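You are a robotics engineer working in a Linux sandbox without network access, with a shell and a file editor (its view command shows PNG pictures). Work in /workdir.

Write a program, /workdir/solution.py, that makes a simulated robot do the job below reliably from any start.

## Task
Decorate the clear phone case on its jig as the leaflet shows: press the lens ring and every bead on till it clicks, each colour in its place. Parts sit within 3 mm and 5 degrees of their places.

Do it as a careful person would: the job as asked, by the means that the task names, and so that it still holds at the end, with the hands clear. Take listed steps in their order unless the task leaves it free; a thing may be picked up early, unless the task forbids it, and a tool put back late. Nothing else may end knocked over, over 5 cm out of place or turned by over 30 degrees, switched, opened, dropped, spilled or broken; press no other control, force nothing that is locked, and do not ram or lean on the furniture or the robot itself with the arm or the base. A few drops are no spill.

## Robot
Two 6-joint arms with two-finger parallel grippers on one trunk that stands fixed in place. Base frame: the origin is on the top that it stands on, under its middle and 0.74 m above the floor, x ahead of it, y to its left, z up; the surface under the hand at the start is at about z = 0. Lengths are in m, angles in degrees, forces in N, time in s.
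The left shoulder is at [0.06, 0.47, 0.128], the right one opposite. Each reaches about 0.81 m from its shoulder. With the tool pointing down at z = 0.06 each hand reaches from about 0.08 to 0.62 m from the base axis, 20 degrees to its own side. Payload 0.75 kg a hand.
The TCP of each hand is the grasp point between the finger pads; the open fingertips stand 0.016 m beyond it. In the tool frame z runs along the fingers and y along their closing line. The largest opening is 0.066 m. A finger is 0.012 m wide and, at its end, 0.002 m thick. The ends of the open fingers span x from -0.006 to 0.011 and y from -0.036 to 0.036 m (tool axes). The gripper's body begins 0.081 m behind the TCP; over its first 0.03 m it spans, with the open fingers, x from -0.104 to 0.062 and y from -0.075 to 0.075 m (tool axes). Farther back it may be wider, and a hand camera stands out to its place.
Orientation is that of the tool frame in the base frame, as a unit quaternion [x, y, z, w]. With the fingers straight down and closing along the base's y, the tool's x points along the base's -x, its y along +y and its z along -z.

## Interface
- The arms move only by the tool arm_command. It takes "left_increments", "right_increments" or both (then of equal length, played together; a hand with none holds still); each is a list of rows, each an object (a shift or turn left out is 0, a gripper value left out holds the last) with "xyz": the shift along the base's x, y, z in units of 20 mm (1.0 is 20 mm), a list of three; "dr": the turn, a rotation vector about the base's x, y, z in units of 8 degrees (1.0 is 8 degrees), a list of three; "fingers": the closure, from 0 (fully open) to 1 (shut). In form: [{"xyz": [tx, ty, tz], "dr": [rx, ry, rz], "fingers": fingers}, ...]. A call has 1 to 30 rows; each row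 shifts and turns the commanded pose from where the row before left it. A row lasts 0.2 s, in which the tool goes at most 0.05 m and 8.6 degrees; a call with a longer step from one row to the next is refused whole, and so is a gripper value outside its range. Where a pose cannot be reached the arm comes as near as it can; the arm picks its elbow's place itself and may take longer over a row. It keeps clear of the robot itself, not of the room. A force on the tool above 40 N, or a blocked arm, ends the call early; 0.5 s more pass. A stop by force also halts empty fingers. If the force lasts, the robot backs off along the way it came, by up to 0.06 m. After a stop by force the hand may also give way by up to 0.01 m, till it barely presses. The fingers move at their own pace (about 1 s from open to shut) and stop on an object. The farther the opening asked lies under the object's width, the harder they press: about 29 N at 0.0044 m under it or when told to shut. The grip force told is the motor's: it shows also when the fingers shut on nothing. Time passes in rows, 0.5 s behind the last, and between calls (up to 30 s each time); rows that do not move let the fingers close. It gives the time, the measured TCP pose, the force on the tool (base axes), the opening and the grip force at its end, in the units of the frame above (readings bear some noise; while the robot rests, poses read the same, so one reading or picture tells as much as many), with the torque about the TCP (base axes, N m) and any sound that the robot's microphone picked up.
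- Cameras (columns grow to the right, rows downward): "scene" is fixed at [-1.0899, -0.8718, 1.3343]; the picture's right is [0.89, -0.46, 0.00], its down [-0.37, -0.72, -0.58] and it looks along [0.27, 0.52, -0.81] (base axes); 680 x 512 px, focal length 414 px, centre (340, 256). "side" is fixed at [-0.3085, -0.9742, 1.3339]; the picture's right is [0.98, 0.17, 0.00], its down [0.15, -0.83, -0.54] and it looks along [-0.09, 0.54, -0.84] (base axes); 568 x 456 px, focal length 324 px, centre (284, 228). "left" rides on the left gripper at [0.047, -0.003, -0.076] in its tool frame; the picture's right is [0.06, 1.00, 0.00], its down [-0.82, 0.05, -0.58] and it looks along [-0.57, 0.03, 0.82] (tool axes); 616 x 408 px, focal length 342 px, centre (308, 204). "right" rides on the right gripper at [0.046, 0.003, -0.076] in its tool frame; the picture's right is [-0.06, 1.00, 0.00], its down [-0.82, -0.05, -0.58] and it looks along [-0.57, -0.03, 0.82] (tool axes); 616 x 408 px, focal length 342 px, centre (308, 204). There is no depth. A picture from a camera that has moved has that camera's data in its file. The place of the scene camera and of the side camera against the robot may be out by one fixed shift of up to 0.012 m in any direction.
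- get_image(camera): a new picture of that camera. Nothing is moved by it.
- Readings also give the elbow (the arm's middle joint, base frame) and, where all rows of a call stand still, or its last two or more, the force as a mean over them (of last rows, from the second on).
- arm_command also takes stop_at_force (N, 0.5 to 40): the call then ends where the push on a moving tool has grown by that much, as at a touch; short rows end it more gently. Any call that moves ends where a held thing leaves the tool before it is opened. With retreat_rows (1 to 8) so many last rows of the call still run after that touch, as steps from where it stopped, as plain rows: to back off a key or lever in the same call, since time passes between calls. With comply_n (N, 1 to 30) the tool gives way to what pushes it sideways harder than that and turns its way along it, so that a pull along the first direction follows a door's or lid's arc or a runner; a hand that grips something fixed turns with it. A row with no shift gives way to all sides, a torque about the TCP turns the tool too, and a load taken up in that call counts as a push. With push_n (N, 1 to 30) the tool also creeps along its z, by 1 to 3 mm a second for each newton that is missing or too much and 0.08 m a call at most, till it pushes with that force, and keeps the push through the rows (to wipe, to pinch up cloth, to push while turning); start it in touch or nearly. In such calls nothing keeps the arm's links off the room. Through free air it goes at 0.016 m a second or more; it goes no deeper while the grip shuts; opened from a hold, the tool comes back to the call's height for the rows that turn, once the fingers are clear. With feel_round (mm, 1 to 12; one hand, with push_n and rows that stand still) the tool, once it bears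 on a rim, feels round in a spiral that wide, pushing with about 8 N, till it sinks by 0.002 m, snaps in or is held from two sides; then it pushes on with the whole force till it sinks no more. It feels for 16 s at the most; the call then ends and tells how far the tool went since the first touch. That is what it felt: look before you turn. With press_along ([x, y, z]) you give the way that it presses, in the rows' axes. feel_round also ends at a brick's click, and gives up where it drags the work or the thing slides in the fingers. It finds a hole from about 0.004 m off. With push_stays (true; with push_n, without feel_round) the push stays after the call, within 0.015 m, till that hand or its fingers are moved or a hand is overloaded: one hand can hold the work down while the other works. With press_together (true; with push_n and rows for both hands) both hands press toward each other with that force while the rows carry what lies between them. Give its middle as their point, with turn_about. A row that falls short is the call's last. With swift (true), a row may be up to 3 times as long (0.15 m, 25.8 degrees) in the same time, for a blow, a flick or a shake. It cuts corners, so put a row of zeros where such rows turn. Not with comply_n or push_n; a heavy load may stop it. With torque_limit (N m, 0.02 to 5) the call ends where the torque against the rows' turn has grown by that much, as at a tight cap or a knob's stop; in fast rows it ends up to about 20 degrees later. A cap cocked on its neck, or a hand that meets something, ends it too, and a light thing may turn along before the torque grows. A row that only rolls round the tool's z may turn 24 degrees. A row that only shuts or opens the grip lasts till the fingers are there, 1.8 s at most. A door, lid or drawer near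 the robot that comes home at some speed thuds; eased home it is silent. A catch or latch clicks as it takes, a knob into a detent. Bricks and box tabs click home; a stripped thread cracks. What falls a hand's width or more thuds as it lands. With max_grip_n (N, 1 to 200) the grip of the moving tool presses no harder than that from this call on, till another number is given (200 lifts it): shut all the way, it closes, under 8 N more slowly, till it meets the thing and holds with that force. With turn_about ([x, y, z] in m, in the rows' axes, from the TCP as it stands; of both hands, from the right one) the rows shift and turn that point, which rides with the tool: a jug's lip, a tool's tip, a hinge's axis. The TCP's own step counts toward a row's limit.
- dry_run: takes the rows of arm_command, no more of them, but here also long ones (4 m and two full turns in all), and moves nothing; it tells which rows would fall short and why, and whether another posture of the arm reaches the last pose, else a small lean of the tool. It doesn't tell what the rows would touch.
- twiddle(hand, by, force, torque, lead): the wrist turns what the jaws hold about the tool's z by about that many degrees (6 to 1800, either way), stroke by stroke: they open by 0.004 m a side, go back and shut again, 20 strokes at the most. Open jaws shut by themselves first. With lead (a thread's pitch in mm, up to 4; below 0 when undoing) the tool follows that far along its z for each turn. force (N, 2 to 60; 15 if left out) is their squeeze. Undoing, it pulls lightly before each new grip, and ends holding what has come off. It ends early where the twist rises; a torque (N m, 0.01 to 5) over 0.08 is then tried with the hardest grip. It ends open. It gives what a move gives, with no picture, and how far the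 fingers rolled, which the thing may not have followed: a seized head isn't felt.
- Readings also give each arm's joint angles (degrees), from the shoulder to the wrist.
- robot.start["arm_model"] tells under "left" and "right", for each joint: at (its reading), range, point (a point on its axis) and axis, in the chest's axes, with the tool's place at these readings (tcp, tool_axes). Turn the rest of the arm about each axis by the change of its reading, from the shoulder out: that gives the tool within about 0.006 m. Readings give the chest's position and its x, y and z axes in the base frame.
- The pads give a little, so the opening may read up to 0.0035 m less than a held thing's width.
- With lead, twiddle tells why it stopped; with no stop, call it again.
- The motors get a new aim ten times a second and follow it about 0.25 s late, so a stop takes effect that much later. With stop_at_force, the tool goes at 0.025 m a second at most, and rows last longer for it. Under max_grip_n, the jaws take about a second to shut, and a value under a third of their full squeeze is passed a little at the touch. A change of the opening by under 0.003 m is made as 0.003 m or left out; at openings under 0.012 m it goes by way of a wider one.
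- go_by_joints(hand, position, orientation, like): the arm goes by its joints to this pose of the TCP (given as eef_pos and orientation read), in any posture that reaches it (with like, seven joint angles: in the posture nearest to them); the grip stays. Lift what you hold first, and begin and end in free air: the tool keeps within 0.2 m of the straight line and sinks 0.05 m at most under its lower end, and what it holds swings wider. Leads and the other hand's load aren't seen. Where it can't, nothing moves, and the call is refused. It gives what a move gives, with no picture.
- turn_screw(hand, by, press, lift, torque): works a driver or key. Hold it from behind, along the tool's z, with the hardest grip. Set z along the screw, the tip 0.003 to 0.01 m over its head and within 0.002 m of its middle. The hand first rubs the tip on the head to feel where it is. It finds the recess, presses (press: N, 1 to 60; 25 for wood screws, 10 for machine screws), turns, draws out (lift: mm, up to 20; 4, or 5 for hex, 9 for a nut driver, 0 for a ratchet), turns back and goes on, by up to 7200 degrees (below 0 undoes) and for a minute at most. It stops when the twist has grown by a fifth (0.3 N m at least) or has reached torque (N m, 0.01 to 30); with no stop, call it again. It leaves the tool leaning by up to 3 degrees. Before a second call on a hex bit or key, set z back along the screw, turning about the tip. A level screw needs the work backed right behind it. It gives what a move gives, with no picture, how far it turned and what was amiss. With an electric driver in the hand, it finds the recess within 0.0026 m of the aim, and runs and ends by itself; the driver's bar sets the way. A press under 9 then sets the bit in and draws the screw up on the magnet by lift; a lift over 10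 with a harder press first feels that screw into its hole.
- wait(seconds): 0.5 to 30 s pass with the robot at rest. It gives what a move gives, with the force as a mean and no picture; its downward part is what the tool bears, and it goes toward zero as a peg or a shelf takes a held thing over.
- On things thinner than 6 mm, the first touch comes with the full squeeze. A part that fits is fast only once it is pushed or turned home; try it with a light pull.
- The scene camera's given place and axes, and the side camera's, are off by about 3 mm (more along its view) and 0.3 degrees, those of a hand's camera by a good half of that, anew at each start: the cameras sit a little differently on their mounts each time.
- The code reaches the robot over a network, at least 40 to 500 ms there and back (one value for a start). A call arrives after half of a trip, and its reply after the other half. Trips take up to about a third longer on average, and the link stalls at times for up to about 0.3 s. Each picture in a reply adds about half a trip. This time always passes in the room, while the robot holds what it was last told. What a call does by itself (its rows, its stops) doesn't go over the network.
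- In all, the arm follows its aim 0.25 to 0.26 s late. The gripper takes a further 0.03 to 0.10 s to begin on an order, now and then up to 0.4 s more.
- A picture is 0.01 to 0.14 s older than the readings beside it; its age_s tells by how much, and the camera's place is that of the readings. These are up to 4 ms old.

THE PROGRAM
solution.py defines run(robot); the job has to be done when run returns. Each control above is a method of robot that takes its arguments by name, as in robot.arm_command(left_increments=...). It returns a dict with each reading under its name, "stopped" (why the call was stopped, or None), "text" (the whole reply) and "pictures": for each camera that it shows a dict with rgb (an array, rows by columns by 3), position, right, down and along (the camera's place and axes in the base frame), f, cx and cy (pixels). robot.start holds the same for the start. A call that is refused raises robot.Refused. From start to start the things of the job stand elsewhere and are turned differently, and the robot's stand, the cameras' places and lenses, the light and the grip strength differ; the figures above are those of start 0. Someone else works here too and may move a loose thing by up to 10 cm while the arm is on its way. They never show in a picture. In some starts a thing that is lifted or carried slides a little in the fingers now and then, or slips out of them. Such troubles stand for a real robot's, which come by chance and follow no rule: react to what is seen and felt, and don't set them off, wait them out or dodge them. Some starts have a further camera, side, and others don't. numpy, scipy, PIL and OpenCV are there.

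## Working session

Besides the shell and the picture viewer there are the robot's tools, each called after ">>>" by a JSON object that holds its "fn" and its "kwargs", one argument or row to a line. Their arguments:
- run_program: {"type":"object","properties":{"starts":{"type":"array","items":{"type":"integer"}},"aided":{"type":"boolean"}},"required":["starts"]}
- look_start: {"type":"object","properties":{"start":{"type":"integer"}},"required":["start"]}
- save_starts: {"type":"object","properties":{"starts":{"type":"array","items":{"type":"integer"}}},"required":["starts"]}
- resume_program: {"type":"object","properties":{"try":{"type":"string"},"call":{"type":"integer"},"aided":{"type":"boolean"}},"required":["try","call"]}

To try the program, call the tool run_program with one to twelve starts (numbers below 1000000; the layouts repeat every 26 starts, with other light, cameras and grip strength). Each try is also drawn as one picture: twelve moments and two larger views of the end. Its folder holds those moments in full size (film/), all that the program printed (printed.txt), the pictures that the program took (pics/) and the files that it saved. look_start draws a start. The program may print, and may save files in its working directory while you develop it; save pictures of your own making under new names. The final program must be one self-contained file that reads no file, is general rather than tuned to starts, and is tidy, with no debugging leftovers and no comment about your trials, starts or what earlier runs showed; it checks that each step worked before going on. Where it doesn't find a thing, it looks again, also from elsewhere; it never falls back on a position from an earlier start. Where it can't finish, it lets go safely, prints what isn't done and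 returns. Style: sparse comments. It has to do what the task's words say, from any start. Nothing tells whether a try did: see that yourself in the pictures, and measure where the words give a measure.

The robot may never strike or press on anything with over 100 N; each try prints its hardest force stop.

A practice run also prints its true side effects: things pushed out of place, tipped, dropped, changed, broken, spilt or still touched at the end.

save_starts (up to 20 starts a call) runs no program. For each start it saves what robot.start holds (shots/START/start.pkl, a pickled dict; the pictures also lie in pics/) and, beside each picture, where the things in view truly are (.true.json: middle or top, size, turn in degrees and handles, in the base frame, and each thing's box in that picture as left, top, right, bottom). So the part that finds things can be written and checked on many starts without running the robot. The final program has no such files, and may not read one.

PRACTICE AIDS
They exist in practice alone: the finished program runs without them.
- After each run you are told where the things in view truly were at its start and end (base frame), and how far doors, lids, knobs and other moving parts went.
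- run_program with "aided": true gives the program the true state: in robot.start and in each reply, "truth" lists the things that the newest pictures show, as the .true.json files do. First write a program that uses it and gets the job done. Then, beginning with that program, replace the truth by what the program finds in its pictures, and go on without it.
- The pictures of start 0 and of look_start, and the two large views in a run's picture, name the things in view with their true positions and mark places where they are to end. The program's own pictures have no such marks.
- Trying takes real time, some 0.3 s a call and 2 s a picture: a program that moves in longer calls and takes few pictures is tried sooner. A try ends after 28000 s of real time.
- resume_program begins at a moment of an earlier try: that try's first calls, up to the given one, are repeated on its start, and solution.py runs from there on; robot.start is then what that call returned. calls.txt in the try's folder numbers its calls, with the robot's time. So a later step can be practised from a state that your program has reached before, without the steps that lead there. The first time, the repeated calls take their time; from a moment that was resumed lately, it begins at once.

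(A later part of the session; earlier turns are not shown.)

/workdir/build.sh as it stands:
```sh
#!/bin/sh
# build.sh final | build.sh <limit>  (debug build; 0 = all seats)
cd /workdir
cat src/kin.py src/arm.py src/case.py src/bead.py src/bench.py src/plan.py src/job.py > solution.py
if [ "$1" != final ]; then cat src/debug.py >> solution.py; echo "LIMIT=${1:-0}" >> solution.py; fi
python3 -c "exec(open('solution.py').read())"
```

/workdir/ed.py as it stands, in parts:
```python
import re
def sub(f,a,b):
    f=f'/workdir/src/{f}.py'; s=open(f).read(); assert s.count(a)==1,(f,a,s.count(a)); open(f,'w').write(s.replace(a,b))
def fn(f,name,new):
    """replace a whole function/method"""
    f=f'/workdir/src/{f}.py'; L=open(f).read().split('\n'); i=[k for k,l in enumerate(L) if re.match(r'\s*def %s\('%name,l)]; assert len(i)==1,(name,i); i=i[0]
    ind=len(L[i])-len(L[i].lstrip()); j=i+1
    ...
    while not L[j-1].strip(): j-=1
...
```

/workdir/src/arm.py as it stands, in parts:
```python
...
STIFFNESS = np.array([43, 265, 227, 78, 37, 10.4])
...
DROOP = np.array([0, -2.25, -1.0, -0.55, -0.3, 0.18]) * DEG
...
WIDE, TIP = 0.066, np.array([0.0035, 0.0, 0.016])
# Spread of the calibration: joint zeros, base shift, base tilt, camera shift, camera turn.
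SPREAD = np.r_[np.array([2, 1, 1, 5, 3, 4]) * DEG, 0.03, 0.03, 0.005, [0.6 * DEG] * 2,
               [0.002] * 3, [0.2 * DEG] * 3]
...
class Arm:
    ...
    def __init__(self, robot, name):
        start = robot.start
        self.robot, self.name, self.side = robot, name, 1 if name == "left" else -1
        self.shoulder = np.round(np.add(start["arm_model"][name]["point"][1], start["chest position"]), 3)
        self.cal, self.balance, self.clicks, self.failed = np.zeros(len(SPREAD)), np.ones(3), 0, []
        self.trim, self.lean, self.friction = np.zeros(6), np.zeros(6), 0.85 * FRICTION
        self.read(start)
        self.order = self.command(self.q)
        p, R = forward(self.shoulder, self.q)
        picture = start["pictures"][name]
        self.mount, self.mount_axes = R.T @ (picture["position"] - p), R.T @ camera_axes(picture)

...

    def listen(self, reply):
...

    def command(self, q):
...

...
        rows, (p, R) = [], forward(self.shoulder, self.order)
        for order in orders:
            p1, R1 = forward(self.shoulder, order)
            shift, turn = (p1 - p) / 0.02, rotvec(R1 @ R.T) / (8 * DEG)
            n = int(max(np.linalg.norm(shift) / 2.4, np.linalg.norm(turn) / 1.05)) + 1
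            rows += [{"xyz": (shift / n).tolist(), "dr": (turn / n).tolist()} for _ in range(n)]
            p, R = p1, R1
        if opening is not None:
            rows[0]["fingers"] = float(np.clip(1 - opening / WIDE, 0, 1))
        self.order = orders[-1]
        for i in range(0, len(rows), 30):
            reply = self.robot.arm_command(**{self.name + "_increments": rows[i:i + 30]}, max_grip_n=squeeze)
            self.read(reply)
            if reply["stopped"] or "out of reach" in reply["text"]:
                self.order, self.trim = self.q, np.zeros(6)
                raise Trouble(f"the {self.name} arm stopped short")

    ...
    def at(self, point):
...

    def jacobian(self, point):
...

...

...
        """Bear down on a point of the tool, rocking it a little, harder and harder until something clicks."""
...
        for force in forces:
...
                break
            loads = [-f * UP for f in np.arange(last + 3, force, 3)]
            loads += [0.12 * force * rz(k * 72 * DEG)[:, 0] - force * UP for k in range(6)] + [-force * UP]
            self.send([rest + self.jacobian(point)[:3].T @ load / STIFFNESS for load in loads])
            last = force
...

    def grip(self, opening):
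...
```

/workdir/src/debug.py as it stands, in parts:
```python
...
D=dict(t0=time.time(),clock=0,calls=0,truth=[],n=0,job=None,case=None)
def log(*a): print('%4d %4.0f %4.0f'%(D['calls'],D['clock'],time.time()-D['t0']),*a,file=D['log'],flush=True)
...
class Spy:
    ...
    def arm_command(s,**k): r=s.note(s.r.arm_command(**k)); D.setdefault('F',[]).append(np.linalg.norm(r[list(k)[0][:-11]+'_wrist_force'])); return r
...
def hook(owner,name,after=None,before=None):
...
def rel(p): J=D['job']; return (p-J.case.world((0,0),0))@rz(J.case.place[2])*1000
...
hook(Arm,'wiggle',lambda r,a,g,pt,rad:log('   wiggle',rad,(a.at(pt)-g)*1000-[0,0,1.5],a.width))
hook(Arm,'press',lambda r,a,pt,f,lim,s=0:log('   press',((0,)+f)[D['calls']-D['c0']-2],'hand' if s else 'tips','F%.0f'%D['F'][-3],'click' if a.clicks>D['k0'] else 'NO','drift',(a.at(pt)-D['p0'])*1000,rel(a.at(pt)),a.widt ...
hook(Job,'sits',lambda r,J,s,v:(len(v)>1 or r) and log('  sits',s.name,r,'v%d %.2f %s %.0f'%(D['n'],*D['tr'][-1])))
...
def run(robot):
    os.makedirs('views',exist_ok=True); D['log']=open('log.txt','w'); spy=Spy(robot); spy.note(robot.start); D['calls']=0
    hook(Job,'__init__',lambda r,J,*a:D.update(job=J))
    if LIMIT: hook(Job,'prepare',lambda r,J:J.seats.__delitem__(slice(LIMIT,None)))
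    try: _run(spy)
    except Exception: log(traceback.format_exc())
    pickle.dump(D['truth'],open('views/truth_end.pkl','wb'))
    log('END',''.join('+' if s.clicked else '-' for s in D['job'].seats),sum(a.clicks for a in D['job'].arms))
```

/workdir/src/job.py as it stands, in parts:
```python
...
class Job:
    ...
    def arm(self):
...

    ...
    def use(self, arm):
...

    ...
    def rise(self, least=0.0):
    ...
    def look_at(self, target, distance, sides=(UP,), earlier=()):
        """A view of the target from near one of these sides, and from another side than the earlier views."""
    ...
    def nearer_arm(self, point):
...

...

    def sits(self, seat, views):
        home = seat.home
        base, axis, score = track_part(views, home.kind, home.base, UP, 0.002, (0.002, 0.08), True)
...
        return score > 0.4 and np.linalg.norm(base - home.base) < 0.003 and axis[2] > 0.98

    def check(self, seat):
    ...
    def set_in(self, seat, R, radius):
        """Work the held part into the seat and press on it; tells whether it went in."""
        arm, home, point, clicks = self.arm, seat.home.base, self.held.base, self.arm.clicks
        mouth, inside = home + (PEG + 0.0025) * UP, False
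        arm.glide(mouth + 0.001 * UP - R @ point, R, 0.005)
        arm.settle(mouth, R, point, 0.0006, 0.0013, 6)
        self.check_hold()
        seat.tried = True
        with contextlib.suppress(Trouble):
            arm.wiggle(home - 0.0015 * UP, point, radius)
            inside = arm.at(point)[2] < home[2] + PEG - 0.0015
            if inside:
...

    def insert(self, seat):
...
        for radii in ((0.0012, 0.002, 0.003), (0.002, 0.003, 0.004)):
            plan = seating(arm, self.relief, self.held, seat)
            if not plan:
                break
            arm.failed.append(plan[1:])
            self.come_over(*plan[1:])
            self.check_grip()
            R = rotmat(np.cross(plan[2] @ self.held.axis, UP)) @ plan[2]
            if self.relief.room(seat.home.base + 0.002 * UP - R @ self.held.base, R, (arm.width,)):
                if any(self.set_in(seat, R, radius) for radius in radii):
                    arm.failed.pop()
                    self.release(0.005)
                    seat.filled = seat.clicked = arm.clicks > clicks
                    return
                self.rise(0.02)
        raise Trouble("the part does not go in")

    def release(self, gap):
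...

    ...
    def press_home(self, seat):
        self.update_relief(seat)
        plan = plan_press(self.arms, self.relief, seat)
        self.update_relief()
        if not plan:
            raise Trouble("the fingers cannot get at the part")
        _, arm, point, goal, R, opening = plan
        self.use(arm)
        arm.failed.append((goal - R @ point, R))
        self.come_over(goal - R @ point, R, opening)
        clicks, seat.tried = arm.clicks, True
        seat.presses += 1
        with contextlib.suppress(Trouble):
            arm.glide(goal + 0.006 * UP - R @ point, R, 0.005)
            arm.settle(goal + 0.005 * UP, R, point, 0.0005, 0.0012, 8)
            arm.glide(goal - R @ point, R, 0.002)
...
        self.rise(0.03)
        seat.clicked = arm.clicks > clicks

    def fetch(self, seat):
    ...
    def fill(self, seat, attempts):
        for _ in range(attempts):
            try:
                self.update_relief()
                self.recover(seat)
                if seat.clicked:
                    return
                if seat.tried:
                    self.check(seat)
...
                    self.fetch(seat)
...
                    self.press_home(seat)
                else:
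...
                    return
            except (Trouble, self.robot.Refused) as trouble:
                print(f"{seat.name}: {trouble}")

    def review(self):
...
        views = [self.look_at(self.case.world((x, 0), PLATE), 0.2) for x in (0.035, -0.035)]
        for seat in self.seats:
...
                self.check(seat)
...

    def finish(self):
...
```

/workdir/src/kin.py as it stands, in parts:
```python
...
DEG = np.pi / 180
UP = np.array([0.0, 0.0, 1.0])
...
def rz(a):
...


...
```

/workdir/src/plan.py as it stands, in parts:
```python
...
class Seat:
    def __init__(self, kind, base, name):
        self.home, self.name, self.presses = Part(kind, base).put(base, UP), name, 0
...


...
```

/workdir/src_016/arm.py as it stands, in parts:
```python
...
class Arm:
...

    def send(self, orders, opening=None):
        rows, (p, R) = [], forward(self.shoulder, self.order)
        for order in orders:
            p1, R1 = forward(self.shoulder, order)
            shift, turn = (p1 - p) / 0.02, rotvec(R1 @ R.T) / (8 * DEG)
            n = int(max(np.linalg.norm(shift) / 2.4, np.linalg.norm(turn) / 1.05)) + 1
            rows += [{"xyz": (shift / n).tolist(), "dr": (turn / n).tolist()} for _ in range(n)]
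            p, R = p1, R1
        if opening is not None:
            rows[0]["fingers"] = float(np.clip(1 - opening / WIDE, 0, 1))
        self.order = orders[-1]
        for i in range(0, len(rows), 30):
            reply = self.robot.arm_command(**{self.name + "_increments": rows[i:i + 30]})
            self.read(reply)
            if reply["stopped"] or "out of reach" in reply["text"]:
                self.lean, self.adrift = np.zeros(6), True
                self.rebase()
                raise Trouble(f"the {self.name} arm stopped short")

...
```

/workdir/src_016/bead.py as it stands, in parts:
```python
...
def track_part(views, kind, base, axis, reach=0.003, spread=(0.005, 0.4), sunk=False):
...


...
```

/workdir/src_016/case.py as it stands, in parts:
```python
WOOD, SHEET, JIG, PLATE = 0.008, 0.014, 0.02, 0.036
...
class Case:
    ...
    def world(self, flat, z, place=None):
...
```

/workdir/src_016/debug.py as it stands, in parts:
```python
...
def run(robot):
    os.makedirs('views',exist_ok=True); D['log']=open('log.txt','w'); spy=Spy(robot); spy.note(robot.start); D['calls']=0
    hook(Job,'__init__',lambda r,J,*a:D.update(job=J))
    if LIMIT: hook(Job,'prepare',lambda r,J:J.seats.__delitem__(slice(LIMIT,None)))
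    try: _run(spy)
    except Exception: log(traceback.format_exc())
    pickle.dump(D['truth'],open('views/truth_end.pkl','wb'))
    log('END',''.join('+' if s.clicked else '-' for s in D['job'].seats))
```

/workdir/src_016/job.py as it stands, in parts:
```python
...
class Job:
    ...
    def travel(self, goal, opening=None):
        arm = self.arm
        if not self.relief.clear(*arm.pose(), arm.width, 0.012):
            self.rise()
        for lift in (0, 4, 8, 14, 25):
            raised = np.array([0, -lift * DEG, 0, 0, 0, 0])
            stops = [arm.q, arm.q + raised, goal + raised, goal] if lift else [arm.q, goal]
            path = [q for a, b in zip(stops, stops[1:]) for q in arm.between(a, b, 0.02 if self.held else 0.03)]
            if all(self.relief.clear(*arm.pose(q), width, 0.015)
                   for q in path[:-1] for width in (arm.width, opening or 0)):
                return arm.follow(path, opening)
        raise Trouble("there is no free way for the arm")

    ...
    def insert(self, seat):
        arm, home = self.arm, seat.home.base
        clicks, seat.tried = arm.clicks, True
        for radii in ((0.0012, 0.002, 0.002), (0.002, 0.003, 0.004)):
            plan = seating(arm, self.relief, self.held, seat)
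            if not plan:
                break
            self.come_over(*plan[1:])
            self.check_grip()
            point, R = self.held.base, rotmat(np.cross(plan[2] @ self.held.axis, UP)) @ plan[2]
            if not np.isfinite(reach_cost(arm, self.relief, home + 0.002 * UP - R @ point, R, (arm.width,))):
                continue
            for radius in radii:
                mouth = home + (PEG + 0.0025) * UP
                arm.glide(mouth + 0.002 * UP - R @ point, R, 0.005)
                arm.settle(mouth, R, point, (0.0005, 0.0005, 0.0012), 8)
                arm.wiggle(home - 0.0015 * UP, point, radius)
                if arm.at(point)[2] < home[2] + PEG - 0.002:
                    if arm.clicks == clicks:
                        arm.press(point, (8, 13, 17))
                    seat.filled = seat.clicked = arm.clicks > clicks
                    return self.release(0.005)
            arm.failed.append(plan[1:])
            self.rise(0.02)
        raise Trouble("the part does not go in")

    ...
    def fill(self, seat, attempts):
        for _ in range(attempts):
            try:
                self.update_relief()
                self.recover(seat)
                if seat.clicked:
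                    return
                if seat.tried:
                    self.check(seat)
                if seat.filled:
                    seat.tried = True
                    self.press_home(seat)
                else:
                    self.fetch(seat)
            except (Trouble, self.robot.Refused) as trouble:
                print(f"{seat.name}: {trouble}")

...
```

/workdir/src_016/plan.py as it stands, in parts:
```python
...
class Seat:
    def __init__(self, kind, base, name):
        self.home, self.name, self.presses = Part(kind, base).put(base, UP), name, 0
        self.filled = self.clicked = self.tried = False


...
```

>>> {"fn": "resume_program", "kwargs": {
  "try": "023_start8",
  "call": 1184
}}

```text
start 8: the program ran to its end; ended at 2232 s after 1 calls; force stops 25, the hardest at 46 N; side effects: bead back is still touched; case bead10 is still touched; case bead15 is still touched; picture: runs/028_start8/film.png
truly, at the start (base frame, m): lens ring middle [0.435, -0.213, 0.009], turned -63.0 degrees; purple bead middle [0.21, -0.312, 0.007], turned -178.0 degrees; yellow bead middle [0.227, -0.25, 0.015], turned 73.0 degrees; green bead middle [0.304, -0.374, 0.007], turned -27.0 degrees; green bead middle [0.296, -0.149, 0.007], turned -164.0 degrees; yellow bead middle [0.261, 0.104, 0.019], turned -42.0 degrees; blue bead middle [0.376, -0.203, 0.015], turned 15.0 degrees; green bead middle [0.387, 0.128, 0.015], turned -180.0 degrees; red bead middle [0.405, 0.095, 0.015], turned -88.0 degrees; green bead middle [0.445, 0.186, 0.007], turned -148.0 degrees; yellow bead middle [0.349, -0.162, 0.007], turned -106.0 degrees; yellow bead middle [0.372, 0.194, 0.007], turned 14.0 degrees; red bead middle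 [0.336, 0.016, 0.007], turned -122.0 degrees; green bead middle [0.407, 0.065, 0.015], turned -108.0 degrees; right bead board middle [0.324, -0.25, 0.007], turned -89.0 degrees; bead phone case middle [0.328, -0.07, 0.029], turned -90.0 degrees
truly, at the end (base frame, m): lens ring middle [0.386, -0.05, 0.036], turned 109.0 degrees; purple bead middle [0.384, -0.095, 0.041], turned 152.0 degrees; yellow bead middle [0.358, -0.045, 0.041], turned 61.0 degrees; green bead middle [0.358, -0.095, 0.041], turned 45.0 degrees; red bead middle [0.346, -0.07, 0.041], turned 91.0 degrees; green bead middle [0.311, -0.095, 0.041], turned -136.0 degrees; yellow bead middle [0.288, -0.095, 0.041], turned 98.0 degrees; blue bead middle [0.323, -0.07, 0.041], turned 45.0 degrees; yellow bead middle [0.311, -0.045, 0.041], turned 45.0 degrees; green bead middle [0.335, -0.045, 0.041], turned 41.0 degrees; red bead middle [0.3, -0.07, 0.041], turned 88.0 degrees; green bead middle [0.264, -0.095, 0.041], turned -70.0 degrees; yellow bead middle [0.335, -0.095, 0.041], turned 45.0 degrees; yellow bead middle [0.276, -0.07, 0.041], turned 90.0 degrees; red bead middle [0.264, -0.045, 0.041], turned 21.0 degrees; green bead middle [0.288, -0.045, 0.041], turned 77.0 degrees
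{'left_eef_pos': [0.2954, -0.0558, 0.0527], 'left_orientation': [0.465, 0.879, -0.053, 0.087], 'left_wrist_force': [1.6, -1.5, 6.8], 'left_ft_torque': [0.18, 0.15, 0.0], 'left_width': 0.0051, 'left_grasp_force': 1.1, 'left_elbow': [0.1569, 0.247, 0.313]}
```

```bash
cd /workdir && cat > e.py <<'E'
from ed import *
sub('arm','''        self.cal, self.balance = np.zeros(len(SPREAD)), np.ones(3)
        self.clicks, self.pops, self.failed = 0, [], []
''','''        self.cal, self.balance, self.clicks, self.failed = np.zeros(len(SPREAD)), np.ones(3), 0, []
''')
fn('arm','listen','''    def listen(self, reply):
        """Count the parts heard to click in, less those heard to pop out."""
        for heard in re.findall("heard:.*", reply.get("text", "")):
            self.clicks += len(re.findall("snap|click", heard)) - heard.count("pop")
''')
sub('arm','def send(self, orders, opening=None):','def send(self, orders, opening=None, squeeze=FIRM):')
sub('arm','self.robot.arm_command(**{self.name + "_increments": rows[i:i + 30]})','self.robot.arm_command(**{self.name + "_increments": rows[i:i + 30]}, max_grip_n=squeeze)')
sub('arm','''WIDE, TIP =''','''FIRM, SLACK = 200, 3
WIDE, TIP =''')
fn('arm','press','''    def press(self, point, forces, limit, squeeze=FIRM):
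        """Bear down on a point of the tool, rocking it a little, harder and harder until something clicks."""
        rest, clicks, place, last = self.order, self.clicks, self.at(point), 0
        for force in forces:
            sliding = np.linalg.norm((self.at(point) - place)[:2]) > 0.0025
            if self.clicks > clicks or sliding or last and self.force + force - last > limit:
                break
            loads = [-f * UP for f in np.arange(last + 3, force, 3)]
            loads += [0.12 * force * rz(k * 72 * DEG)[:, 0] - force * UP for k in range(6)] + [-force * UP]
            self.send([rest + self.jacobian(point)[:3].T @ load / STIFFNESS for load in loads])
            last = force
        # A part that is still gripped firmly when the push ends may be levered out again.
        light = rest + (self.order - rest) * 8 / last
        self.send([(self.order + light) / 2, light])
        self.send([light] * 5 + [(light + rest) / 2, rest], squeeze=squeeze)
''')
fn('arm','grip','''    def grip(self, opening):
        self.send([self.order] * 4, opening, SLACK if opening else FIRM)
''')
fn('job','mend','')
sub('job','''                for arm in job.arms:
                    while arm.pops:
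                        job.mend(arm.pops.pop())
''','')
fn('job','sits','''    def sits(self, seat, views):
        home = seat.home
        base, axis, score = track_part(views, home.kind, home.base, UP, 0.002, (0.002, 0.08), True)
        seat.proud = base[2] - home.base[2] > 0.0012
        return score > 0.4 and np.linalg.norm(base - home.base) < 0.003 and axis[2] > 0.98
''')
sub('job','''            if inside:
                arm.press(point, (8, 13, 17, 21), 36)
        seat.filled = seat.clicked = arm.clicks > clicks
        return inside or seat.clicked
''','''            if inside:
                arm.press(point, (8,) if arm.clicks > clicks else (8, 13, 17), 32, SLACK)
        return inside or arm.clicks > clicks
''')
sub('job','''        arm = self.arm
        for radii in''','''        arm, clicks = self.arm, self.arm.clicks
        for radii in''')
sub('job','''                    return self.release(0.005)
''','''                    self.release(0.005)
                    seat.filled = seat.clicked = arm.clicks > clicks
                    return
''')
sub('job','''            arm.press(point, (12, 18, 23, 27, 31, 34, 37)[:3 + seat.presses], 36 + 2 * seat.presses)
        seat.clicked = arm.clicks > clicks
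        self.rise(0.03)
''','''            arm.press(point, (12, 18, 23, 27, 30, 33)[:2 + seat.presses], 33 + seat.presses)
        self.rise(0.03)
        seat.clicked = arm.clicks > clicks
''')
sub('job','''                if seat.filled:
                    self.press_home(seat)
                else:
                    self.fetch(seat)
''','''                if not seat.filled:
                    self.fetch(seat)
                elif seat.presses < (8 if seat.proud else 3):
                    self.press_home(seat)
                else:
                    seat.clicked = not seat.proud
                    return
''')
fn('job','review','''    def review(self):
        """See that every part is still in its place and, if a click is missing, which one stands proud."""
        missing = sum(arm.clicks for arm in self.arms) < sum(seat.clicked for seat in self.seats)
        self.use(self.nearer_arm(self.case.world((0, 0), PLATE)))
        views = [self.look_at(self.case.world((x, 0), PLATE), 0.2) for x in (0.035, -0.035)]
        for seat in self.seats:
            if missing or not any(self.sits(seat, [view]) for view in views):
                self.check(seat)
                seat.clicked &= not (missing and seat.proud)
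''')
sub('plan','self.filled = self.clicked = self.tried = False','self.filled = self.clicked = self.tried = self.proud = False')
sub('debug','''hook(Arm,'press',lambda r,a,pt,f,lim:log('   press',((0,)+f)[D['calls']-D['c0']-1],'F%.0f'%D['F'][-2],'fr %.2f'%(a.friction[1]/DEG),rel(a.at(pt))),lambda *a:D.update(c0=D['calls']))''',
'''hook(Arm,'press',lambda r,a,pt,f,lim,s=0:log('   press',((0,)+f)[D['calls']-D['c0']-2],'hand' if s else 'tips','F%.0f'%D['F'][-3],'click' if a.clicks>D['k0'] else 'NO','drift',(a.at(pt)-D['p0'])*1000,rel(a.at(pt)),a.width),lambda a,pt,*x:D.update(c0=D['calls'],p0=a.at(pt),k0=a.clicks))''')
sub('debug',"""for s in D['job'].seats))""","""for s in D['job'].seats),sum(a.clicks for a in D['job'].arms))""")
E
python3 e.py && ./build.sh 0
```

```text
(no output)
```

>>> {"fn": "run_program", "kwargs": {
  "starts": [8,15,17,18,19,20],
  "aided": true
}}

```text
start 8: the program ran to its end; ended at 1403 s after 722 calls; force stops 0; side effects: none; picture: runs/029_start8/film.png
truly, at the start (base frame, m): lens ring middle [0.435, -0.213, 0.009], turned -63.0 degrees; purple bead middle [0.21, -0.312, 0.007], turned -178.0 degrees; yellow bead middle [0.227, -0.25, 0.015], turned 73.0 degrees; green bead middle [0.304, -0.374, 0.007], turned -27.0 degrees; green bead middle [0.296, -0.149, 0.007], turned -164.0 degrees; yellow bead middle [0.261, 0.104, 0.019], turned -42.0 degrees; blue bead middle [0.376, -0.203, 0.015], turned 15.0 degrees; green bead middle [0.387, 0.128, 0.015], turned -180.0 degrees; red bead middle [0.405, 0.095, 0.015], turned -88.0 degrees; green bead middle [0.445, 0.186, 0.007], turned -148.0 degrees; yellow bead middle [0.349, -0.162, 0.007], turned -106.0 degrees; yellow bead middle [0.372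, 0.194, 0.007], turned 14.0 degrees; red bead middle [0.336, 0.016, 0.007], turned -122.0 degrees; green bead middle [0.407, 0.065, 0.015], turned -108.0 degrees; right bead board middle [0.324, -0.25, 0.007], turned -89.0 degrees; bead phone case middle [0.328, -0.07, 0.029], turned -90.0 degrees
truly, at the end (base frame, m): lens ring middle [0.386, -0.05, 0.036], turned 120.0 degrees; purple bead middle [0.384, -0.095, 0.041], turned 154.0 degrees; yellow bead middle [0.358, -0.045, 0.041], turned 61.0 degrees; green bead middle [0.358, -0.095, 0.041], turned 45.0 degrees; red bead middle [0.3, -0.07, 0.041], turned 91.0 degrees; green bead middle [0.335, -0.045, 0.041], turned -122.0 degrees; yellow bead middle [0.288, -0.095, 0.041], turned 103.0 degrees; blue bead middle [0.323, -0.07, 0.041], turned 61.0 degrees; yellow bead middle [0.311, -0.045, 0.041], turned 46.0 degrees; green bead middle [0.288, -0.045, 0.041], turned 90.0 degrees; red bead middle [0.264, -0.045, 0.041], turned 91.0 degrees; green bead middle [0.264, -0.095, 0.041], turned -73.0 degrees; yellow bead middle [0.335, -0.095, 0.041], turned 46.0 degrees; yellow bead middle [0.276, -0.07, 0.041], turned 90.0 degrees; red bead middle [0.347, -0.07, 0.041], turned -26.0 degrees; green bead middle [0.311, -0.095, 0.041], turned 76.0 degrees
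The ring and all beads have clicked into their places.

start 15: the program ran to its end; ended at 1570 s after 772 calls; force stops 1, the hardest at 40 N; side effects: none; picture: runs/029_start15/film.png
truly, at the start (base frame, m): lens ring middle [0.425, -0.258, 0.013], turned 139.0 degrees; green bead middle [0.339, -0.378, 0.007], turned -157.0 degrees; green bead middle [0.297, 0.014, 0.007], turned -103.0 degrees; red bead middle [0.403, 0.075, 0.015], turned 81.0 degrees; yellow bead middle [0.365, -0.161, 0.007], turned 86.0 degrees; yellow bead middle [0.349, 0.018, 0.007], turned 104.0 degrees; red bead middle [0.419, 0.036, 0.015], turned 109.0 degrees; green bead middle [0.387, 0.116, 0.015], turned 58.0 degrees; right bead board middle [0.328, -0.245, 0.007], turned -90.0 degrees; bead phone case middle [0.328, -0.07, 0.029], turned -90.0 degrees; left bead board middle [0.328, 0.105, 0.007], turned -90.0 degrees; case jig middle [0.328, -0.07, 0.015], turned -90.0 degrees; bead case leaflet middle [0.577, -0.099, 0.133], turned -94.0 degrees; lens board middle [0.098, 0.085, -0.136], turned -90.0 degrees
truly, at the end (base frame, m): lens ring middle [0.385, -0.05, 0.036], turned -1.0 degrees; yellow bead middle [0.358, -0.045, 0.041], turned 67.0 degrees; green bead middle [0.334, -0.045, 0.041], turned 61.0 degrees; red bead middle [0.346, -0.07, 0.041], turned 46.0 degrees; yellow bead middle [0.275, -0.07, 0.041], turned 90.0 degrees; blue bead middle [0.322, -0.07, 0.041], turned 47.0 degrees; yellow bead middle [0.311, -0.045, 0.041], turned 89.0 degrees; green bead middle [0.264, -0.095, 0.041], turned -14.0 degrees; red bead middle [0.299, -0.07, 0.041], turned 75.0 degrees; green bead middle [0.311, -0.095, 0.041], turned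 68.0 degrees; yellow bead middle [0.334, -0.095, 0.041], turned 46.0 degrees; yellow bead middle [0.287, -0.095, 0.041], turned 46.0 degrees; red bead middle [0.264, -0.045, 0.041], turned 99.0 degrees; green bead middle [0.287, -0.045, 0.041], turned 83.0 degrees; denim shorts middle [0.297, 0.514, 0.033], its own corners (two of the hem, then the upper outer ends) [[0.287, 0.468, 0.001], [0.417, 0.477, 0.001], [0.415, 0.582, 0.006], [0.267, 0.607, 0.002]], the middle of its top edge [0.373, 0.534, 0.001], 18% lying open; yellow backdrop cloth middle [0.332, -0.707, 0.027], its own corners [[0.269, -0.603, 0.001], [0.334, -0.664, 0.001], [0.393, -0.761, 0.029], [0.372, -0.654, 0.017]], 18% lying open
The ring and all beads have clicked into their places.

start 17: the program ran to its end; ended at 1434 s after 688 calls; force stops 0; side effects: none; picture: runs/029_start17/film.png
truly, at the start (base frame, m): lens ring middle [0.4, -0.245, 0.013], turned -90.0 degrees; purple bead middle [0.269, -0.328, 0.007], turned 84.0 degrees; green bead middle [0.402, -0.192, 0.015], turned 1.0 degrees; blue bead middle [0.26, -0.245, 0.019], turned -90.0 degrees; green bead middle [0.39, 0.124, 0.015], turned 123.0 degrees; red bead middle [0.427, 0.13, 0.015], turned 143.0 degrees; yellow bead middle [0.368, -0.149, 0.007], turned 142.0 degrees; red bead middle [0.452, 0.037, 0.007], turned 150.0 degrees; green bead middle [0.33, 0.199, 0.007], turned 68.0 degrees; left bead board middle [0.328, 0.105, 0.007], turned -90.0 degrees; bead phone case middle [0.328, -0.07, 0.029], turned -90.0 degrees; case jig middle [0.328, -0.07, 0.015], turned -90.0 degrees; right bead board middle [0.328, -0.245, 0.007], turned -90.0 degrees; bead case leaflet middle [0.586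, -0.039, 0.133], turned -85.0 degrees
truly, at the end (base frame, m): lens ring middle [0.386, -0.05, 0.036], turned -60.0 degrees; yellow bead middle [0.358, -0.045, 0.041], turned 135.0 degrees; green bead middle [0.358, -0.095, 0.041], turned 44.0 degrees; red bead middle [0.346, -0.07, 0.041], turned 88.0 degrees; green bead middle [0.311, -0.095, 0.041], turned 56.0 degrees; yellow bead middle [0.276, -0.07, 0.041], turned 161.0 degrees; blue bead middle [0.323, -0.07, 0.041], turned -74.0 degrees; yellow bead middle [0.288, -0.095, 0.041], turned 88.0 degrees; green bead middle [0.264, -0.095, 0.041], turned 90.0 degrees; red bead middle [0.264, -0.045, 0.041], turned 44.0 degrees; green bead middle [0.335, -0.045, 0.041], turned -75.0 degrees; yellow bead middle [0.311, -0.045, 0.041], turned -157.0 degrees; yellow bead middle [0.335, -0.095, 0.041], turned 74.0 degrees; red bead middle [0.299, -0.07, 0.041], turned -55.0 degrees; green bead middle [0.288, -0.045, 0.041], turned -1.0 degrees; denim shorts middle [0.297, 0.514, 0.033], its own corners (two of the hem, then the upper outer ends) [[0.287, 0.468, 0.001], [0.417, 0.477, 0.001], [0.415, 0.582, 0.006], [0.267, 0.607, 0.002]], the middle of its top edge [0.373, 0.534, 0.001], 18% lying open
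The ring and all beads have clicked into their places.

start 18: the program ran to its end; ended at 1706 s after 734 calls; force stops 0; side effects: none; picture: runs/029_start18/film.png
truly, at the start (base frame, m): lens ring middle [0.418, -0.1, 0.013], turned 141.0 degrees; green bead middle [0.317, -0.239, 0.007], turned 59.0 degrees; blue bead middle [0.304, -0.006, 0.007], turned 67.0 degrees; green bead middle [0.302, 0.345, 0.007], turned -94.0 degrees; red bead middle [0.446, 0.29, 0.007], turned 169.0 degrees; green bead middle [0.366, 0.339, 0.007], turned -116.0 degrees; yellow bead middle [0.417, -0.041, 0.015], turned -45.0 degrees; yellow bead middle [0.412, 0.183, 0.015], turned -80.0 degrees; red bead middle [0.378, 0.278, 0.015], turned 153.0 degrees; green bead middle [0.417, 0.22, 0.015], turned 121.0 degrees; bead phone case middle [0.328, 0.08, 0.029], turned -90.0 degrees; right bead board middle [0.328, -0.095, 0.007], turned -90.0 degrees; case jig middle [0.328, 0.08, 0.015], turned -90.0 degrees; left bead board middle [0.328, 0.255, 0.007], turned -90.0 degrees; bead case leaflet middle [0.586, 0.102, 0.133], turned -91.0 degrees
truly, at the end (base frame, m): lens ring middle [0.386, 0.099, 0.036], turned -130.0 degrees; yellow bead middle [0.288, 0.055, 0.041], turned 162.0 degrees; green bead middle [0.264, 0.055, 0.041], turned 90.0 degrees; red bead middle [0.346, 0.08, 0.041], turned 134.0 degrees; green bead middle [0.288, 0.105, 0.041], turned 105.0 degrees; yellow bead middle [0.335, 0.055, 0.041], turned 129.0 degrees; blue bead middle [0.323, 0.08, 0.041], turned 135.0 degrees; yellow bead middle [0.358, 0.105, 0.041], turned 120.0 degrees; red bead middle [0.264, 0.105, 0.041], turned 27.0 degrees; green bead middle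 [0.335, 0.105, 0.041], turned 135.0 degrees; yellow bead middle [0.276, 0.08, 0.041], turned 90.0 degrees; yellow bead middle [0.311, 0.105, 0.041], turned 135.0 degrees; red bead middle [0.299, 0.08, 0.041], turned 135.0 degrees; green bead middle [0.311, 0.055, 0.041], turned 139.0 degrees; yellow backdrop cloth middle [0.332, -0.558, 0.027], its own corners [[0.269, -0.453, 0.001], [0.334, -0.514, 0.001], [0.393, -0.611, 0.029], [0.371, -0.504, 0.017]], 18% lying open; denim shorts middle [0.297, 0.664, 0.033], its own corners (two of the hem, then the upper outer ends) [[0.287, 0.618, 0.001], [0.417, 0.627, 0.001], [0.415, 0.732, 0.006], [0.267, 0.757, 0.002]], the middle of its top edge [0.373, 0.684, 0.001], 18% lying open
truly, parts that move: brown carton back bottom flap turns from 90 (shut) to 0 (open) degrees: 0 at the start, 0 to 0 on the way, 0 at the end; brown carton front bottom flap turns from 90 (shut) to 0 (open) degrees: 0 at the start, 0 to 0 on the way, 0 at the end; brown carton left bottom flap turns from 90 (shut) to 0 (open) degrees: 0 at the start, 0 to 0 on the way, 0 at the end
yellow bead 2 from the lens end: the part is not where it was seen
The ring and all beads have clicked into their places.

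start 19: the program ran to its end; ended at 1516 s after 656 calls; force stops 0; side effects: none; picture: runs/029_start19/film.png
truly, at the start (base frame, m): lens ring middle [0.4, -0.145, 0.013], turned -90.0 degrees; purple bead middle [0.404, -0.101, 0.015], turned 34.0 degrees; green bead middle [0.391, -0.26, 0.007], turned 22.0 degrees; blue bead middle [0.29, -0.048, 0.007], turned -4.0 degrees; red bead middle [0.36, 0.305, 0.007], turned 138.0 degrees; green bead middle [0.375, 0.302, 0.007], turned -22.0 degrees; yellow bead middle [0.446, -0.203, 0.007], turned -31.0 degrees; yellow bead middle [0.353, 0.103, 0.007], turned -21.0 degrees; red bead middle [0.406, 0.204, 0.015], turned 101.0 degrees; green bead middle [0.411, 0.167, 0.015], turned 132.0 degrees; right bead board middle [0.328, -0.145, 0.007], turned -90.0 degrees; bead phone case middle [0.328, 0.03, 0.029], turned -90.0 degrees; left bead board middle [0.328, 0.205, 0.007], turned -90.0 degrees; case jig middle [0.328, 0.03, 0.015], turned -90.0 degrees; bead case leaflet middle [0.56, 0.077, 0.133], turned -92.0 degrees
truly, at the end (base frame, m): lens ring middle [0.385, 0.05, 0.036], turned 134.0 degrees; yellow bead middle [0.358, 0.055, 0.041], turned 89.0 degrees; green bead middle [0.311, 0.005, 0.041], turned 76.0 degrees; red bead middle [0.346, 0.03, 0.041], turned 119.0 degrees; yellow bead middle [0.334, 0.005, 0.041], turned 119.0 degrees; blue bead middle [0.323, 0.03, 0.041], turned 75.0 degrees; yellow bead middle [0.287, 0.005, 0.041], turned 147.0 degrees; green bead middle [0.334, 0.055, 0.041], turned -118.0 degrees; red bead middle [0.264, 0.055, 0.041], turned -49.0 degrees; green bead middle [0.287, 0.055, 0.041], turned -84.0 degrees; yellow bead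 middle [0.311, 0.055, 0.041], turned 18.0 degrees; yellow bead middle [0.276, 0.03, 0.041], turned -159.0 degrees; red bead middle [0.299, 0.03, 0.041], turned 119.0 degrees; green bead middle [0.264, 0.005, 0.041], turned 116.0 degrees; denim shorts middle [0.297, 0.614, 0.033], its own corners (two of the hem, then the upper outer ends) [[0.287, 0.568, 0.001], [0.417, 0.577, 0.001], [0.415, 0.682, 0.006], [0.267, 0.707, 0.002]], the middle of its top edge [0.373, 0.634, 0.001], 18% lying open; yellow backdrop cloth middle [0.332, -0.608, 0.027], its own corners [[0.269, -0.503, 0.001], [0.334, -0.564, 0.001], [0.393, -0.661, 0.029], [0.371, -0.554, 0.017]], 18% lying open
The ring and all beads have clicked into their places.

start 20: the program ran to its end; ended at 1486 s after 674 calls; force stops 0; side effects: none; picture: runs/029_start20/film.png
truly, at the start (base frame, m): lens ring middle [0.389, -0.151, 0.013], turned -52.0 degrees; green bead middle [0.393, -0.264, 0.015], turned -96.0 degrees; green bead middle [0.385, -0.208, 0.015], turned -43.0 degrees; green bead middle [0.409, 0.162, 0.015], turned 42.0 degrees; red bead middle [0.406, 0.085, 0.015], turned 142.0 degrees; green bead middle [0.338, 0.069, 0.007], turned 60.0 degrees; yellow bead middle [0.373, 0.255, 0.007], turned -150.0 degrees; red bead middle [0.378, 0.154, 0.015], turned 158.0 degrees; green bead middle [0.331, 0.247, 0.007], turned -4.0 degrees; bead phone case middle [0.328, -0.02, 0.029], turned -90.0 degrees; left bead board middle [0.328, 0.155, 0.007], turned -90.0 degrees; case jig middle [0.328, -0.02, 0.015], turned -90.0 degrees; right bead board middle [0.328, -0.195, 0.007], turned -90.0 degrees; bead case leaflet middle [0.585, -0.033, 0.133], turned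 -90.0 degrees; lens board middle [0.098, 0.135, -0.136], turned -90.0 degrees
truly, at the end (base frame, m): lens ring middle [0.385, 0.0, 0.036], turned 147.0 degrees; purple bead middle [0.384, -0.044, 0.041], turned -104.0 degrees; yellow bead middle [0.358, 0.005, 0.041], turned -107.0 degrees; green bead middle [0.358, -0.045, 0.041], turned 61.0 degrees; red bead middle [0.346, -0.02, 0.041], turned 106.0 degrees; green bead middle [0.311, -0.045, 0.041], turned 47.0 degrees; yellow bead middle [0.335, -0.045, 0.041], turned 91.0 degrees; blue bead middle [0.323, -0.02, 0.041], turned -82.0 degrees; yellow bead middle [0.276, -0.02, 0.041], turned 105.0 degrees; green bead middle [0.287, 0.005, 0.041], turned 120.0 degrees; red bead middle [0.299, -0.02, 0.041], turned 106.0 degrees; green bead middle [0.264, -0.045, 0.041], turned 90.0 degrees; yellow bead middle [0.311, 0.005, 0.041], turned 77.0 degrees; yellow bead middle [0.288, -0.045, 0.041], turned -39.0 degrees; red bead middle [0.264, 0.005, 0.041], turned 122.0 degrees; green bead middle [0.334, 0.005, 0.041], turned 69.0 degrees
green bead 5 from the lens end: the part has moved
The ring and all beads have clicked into their places.
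```

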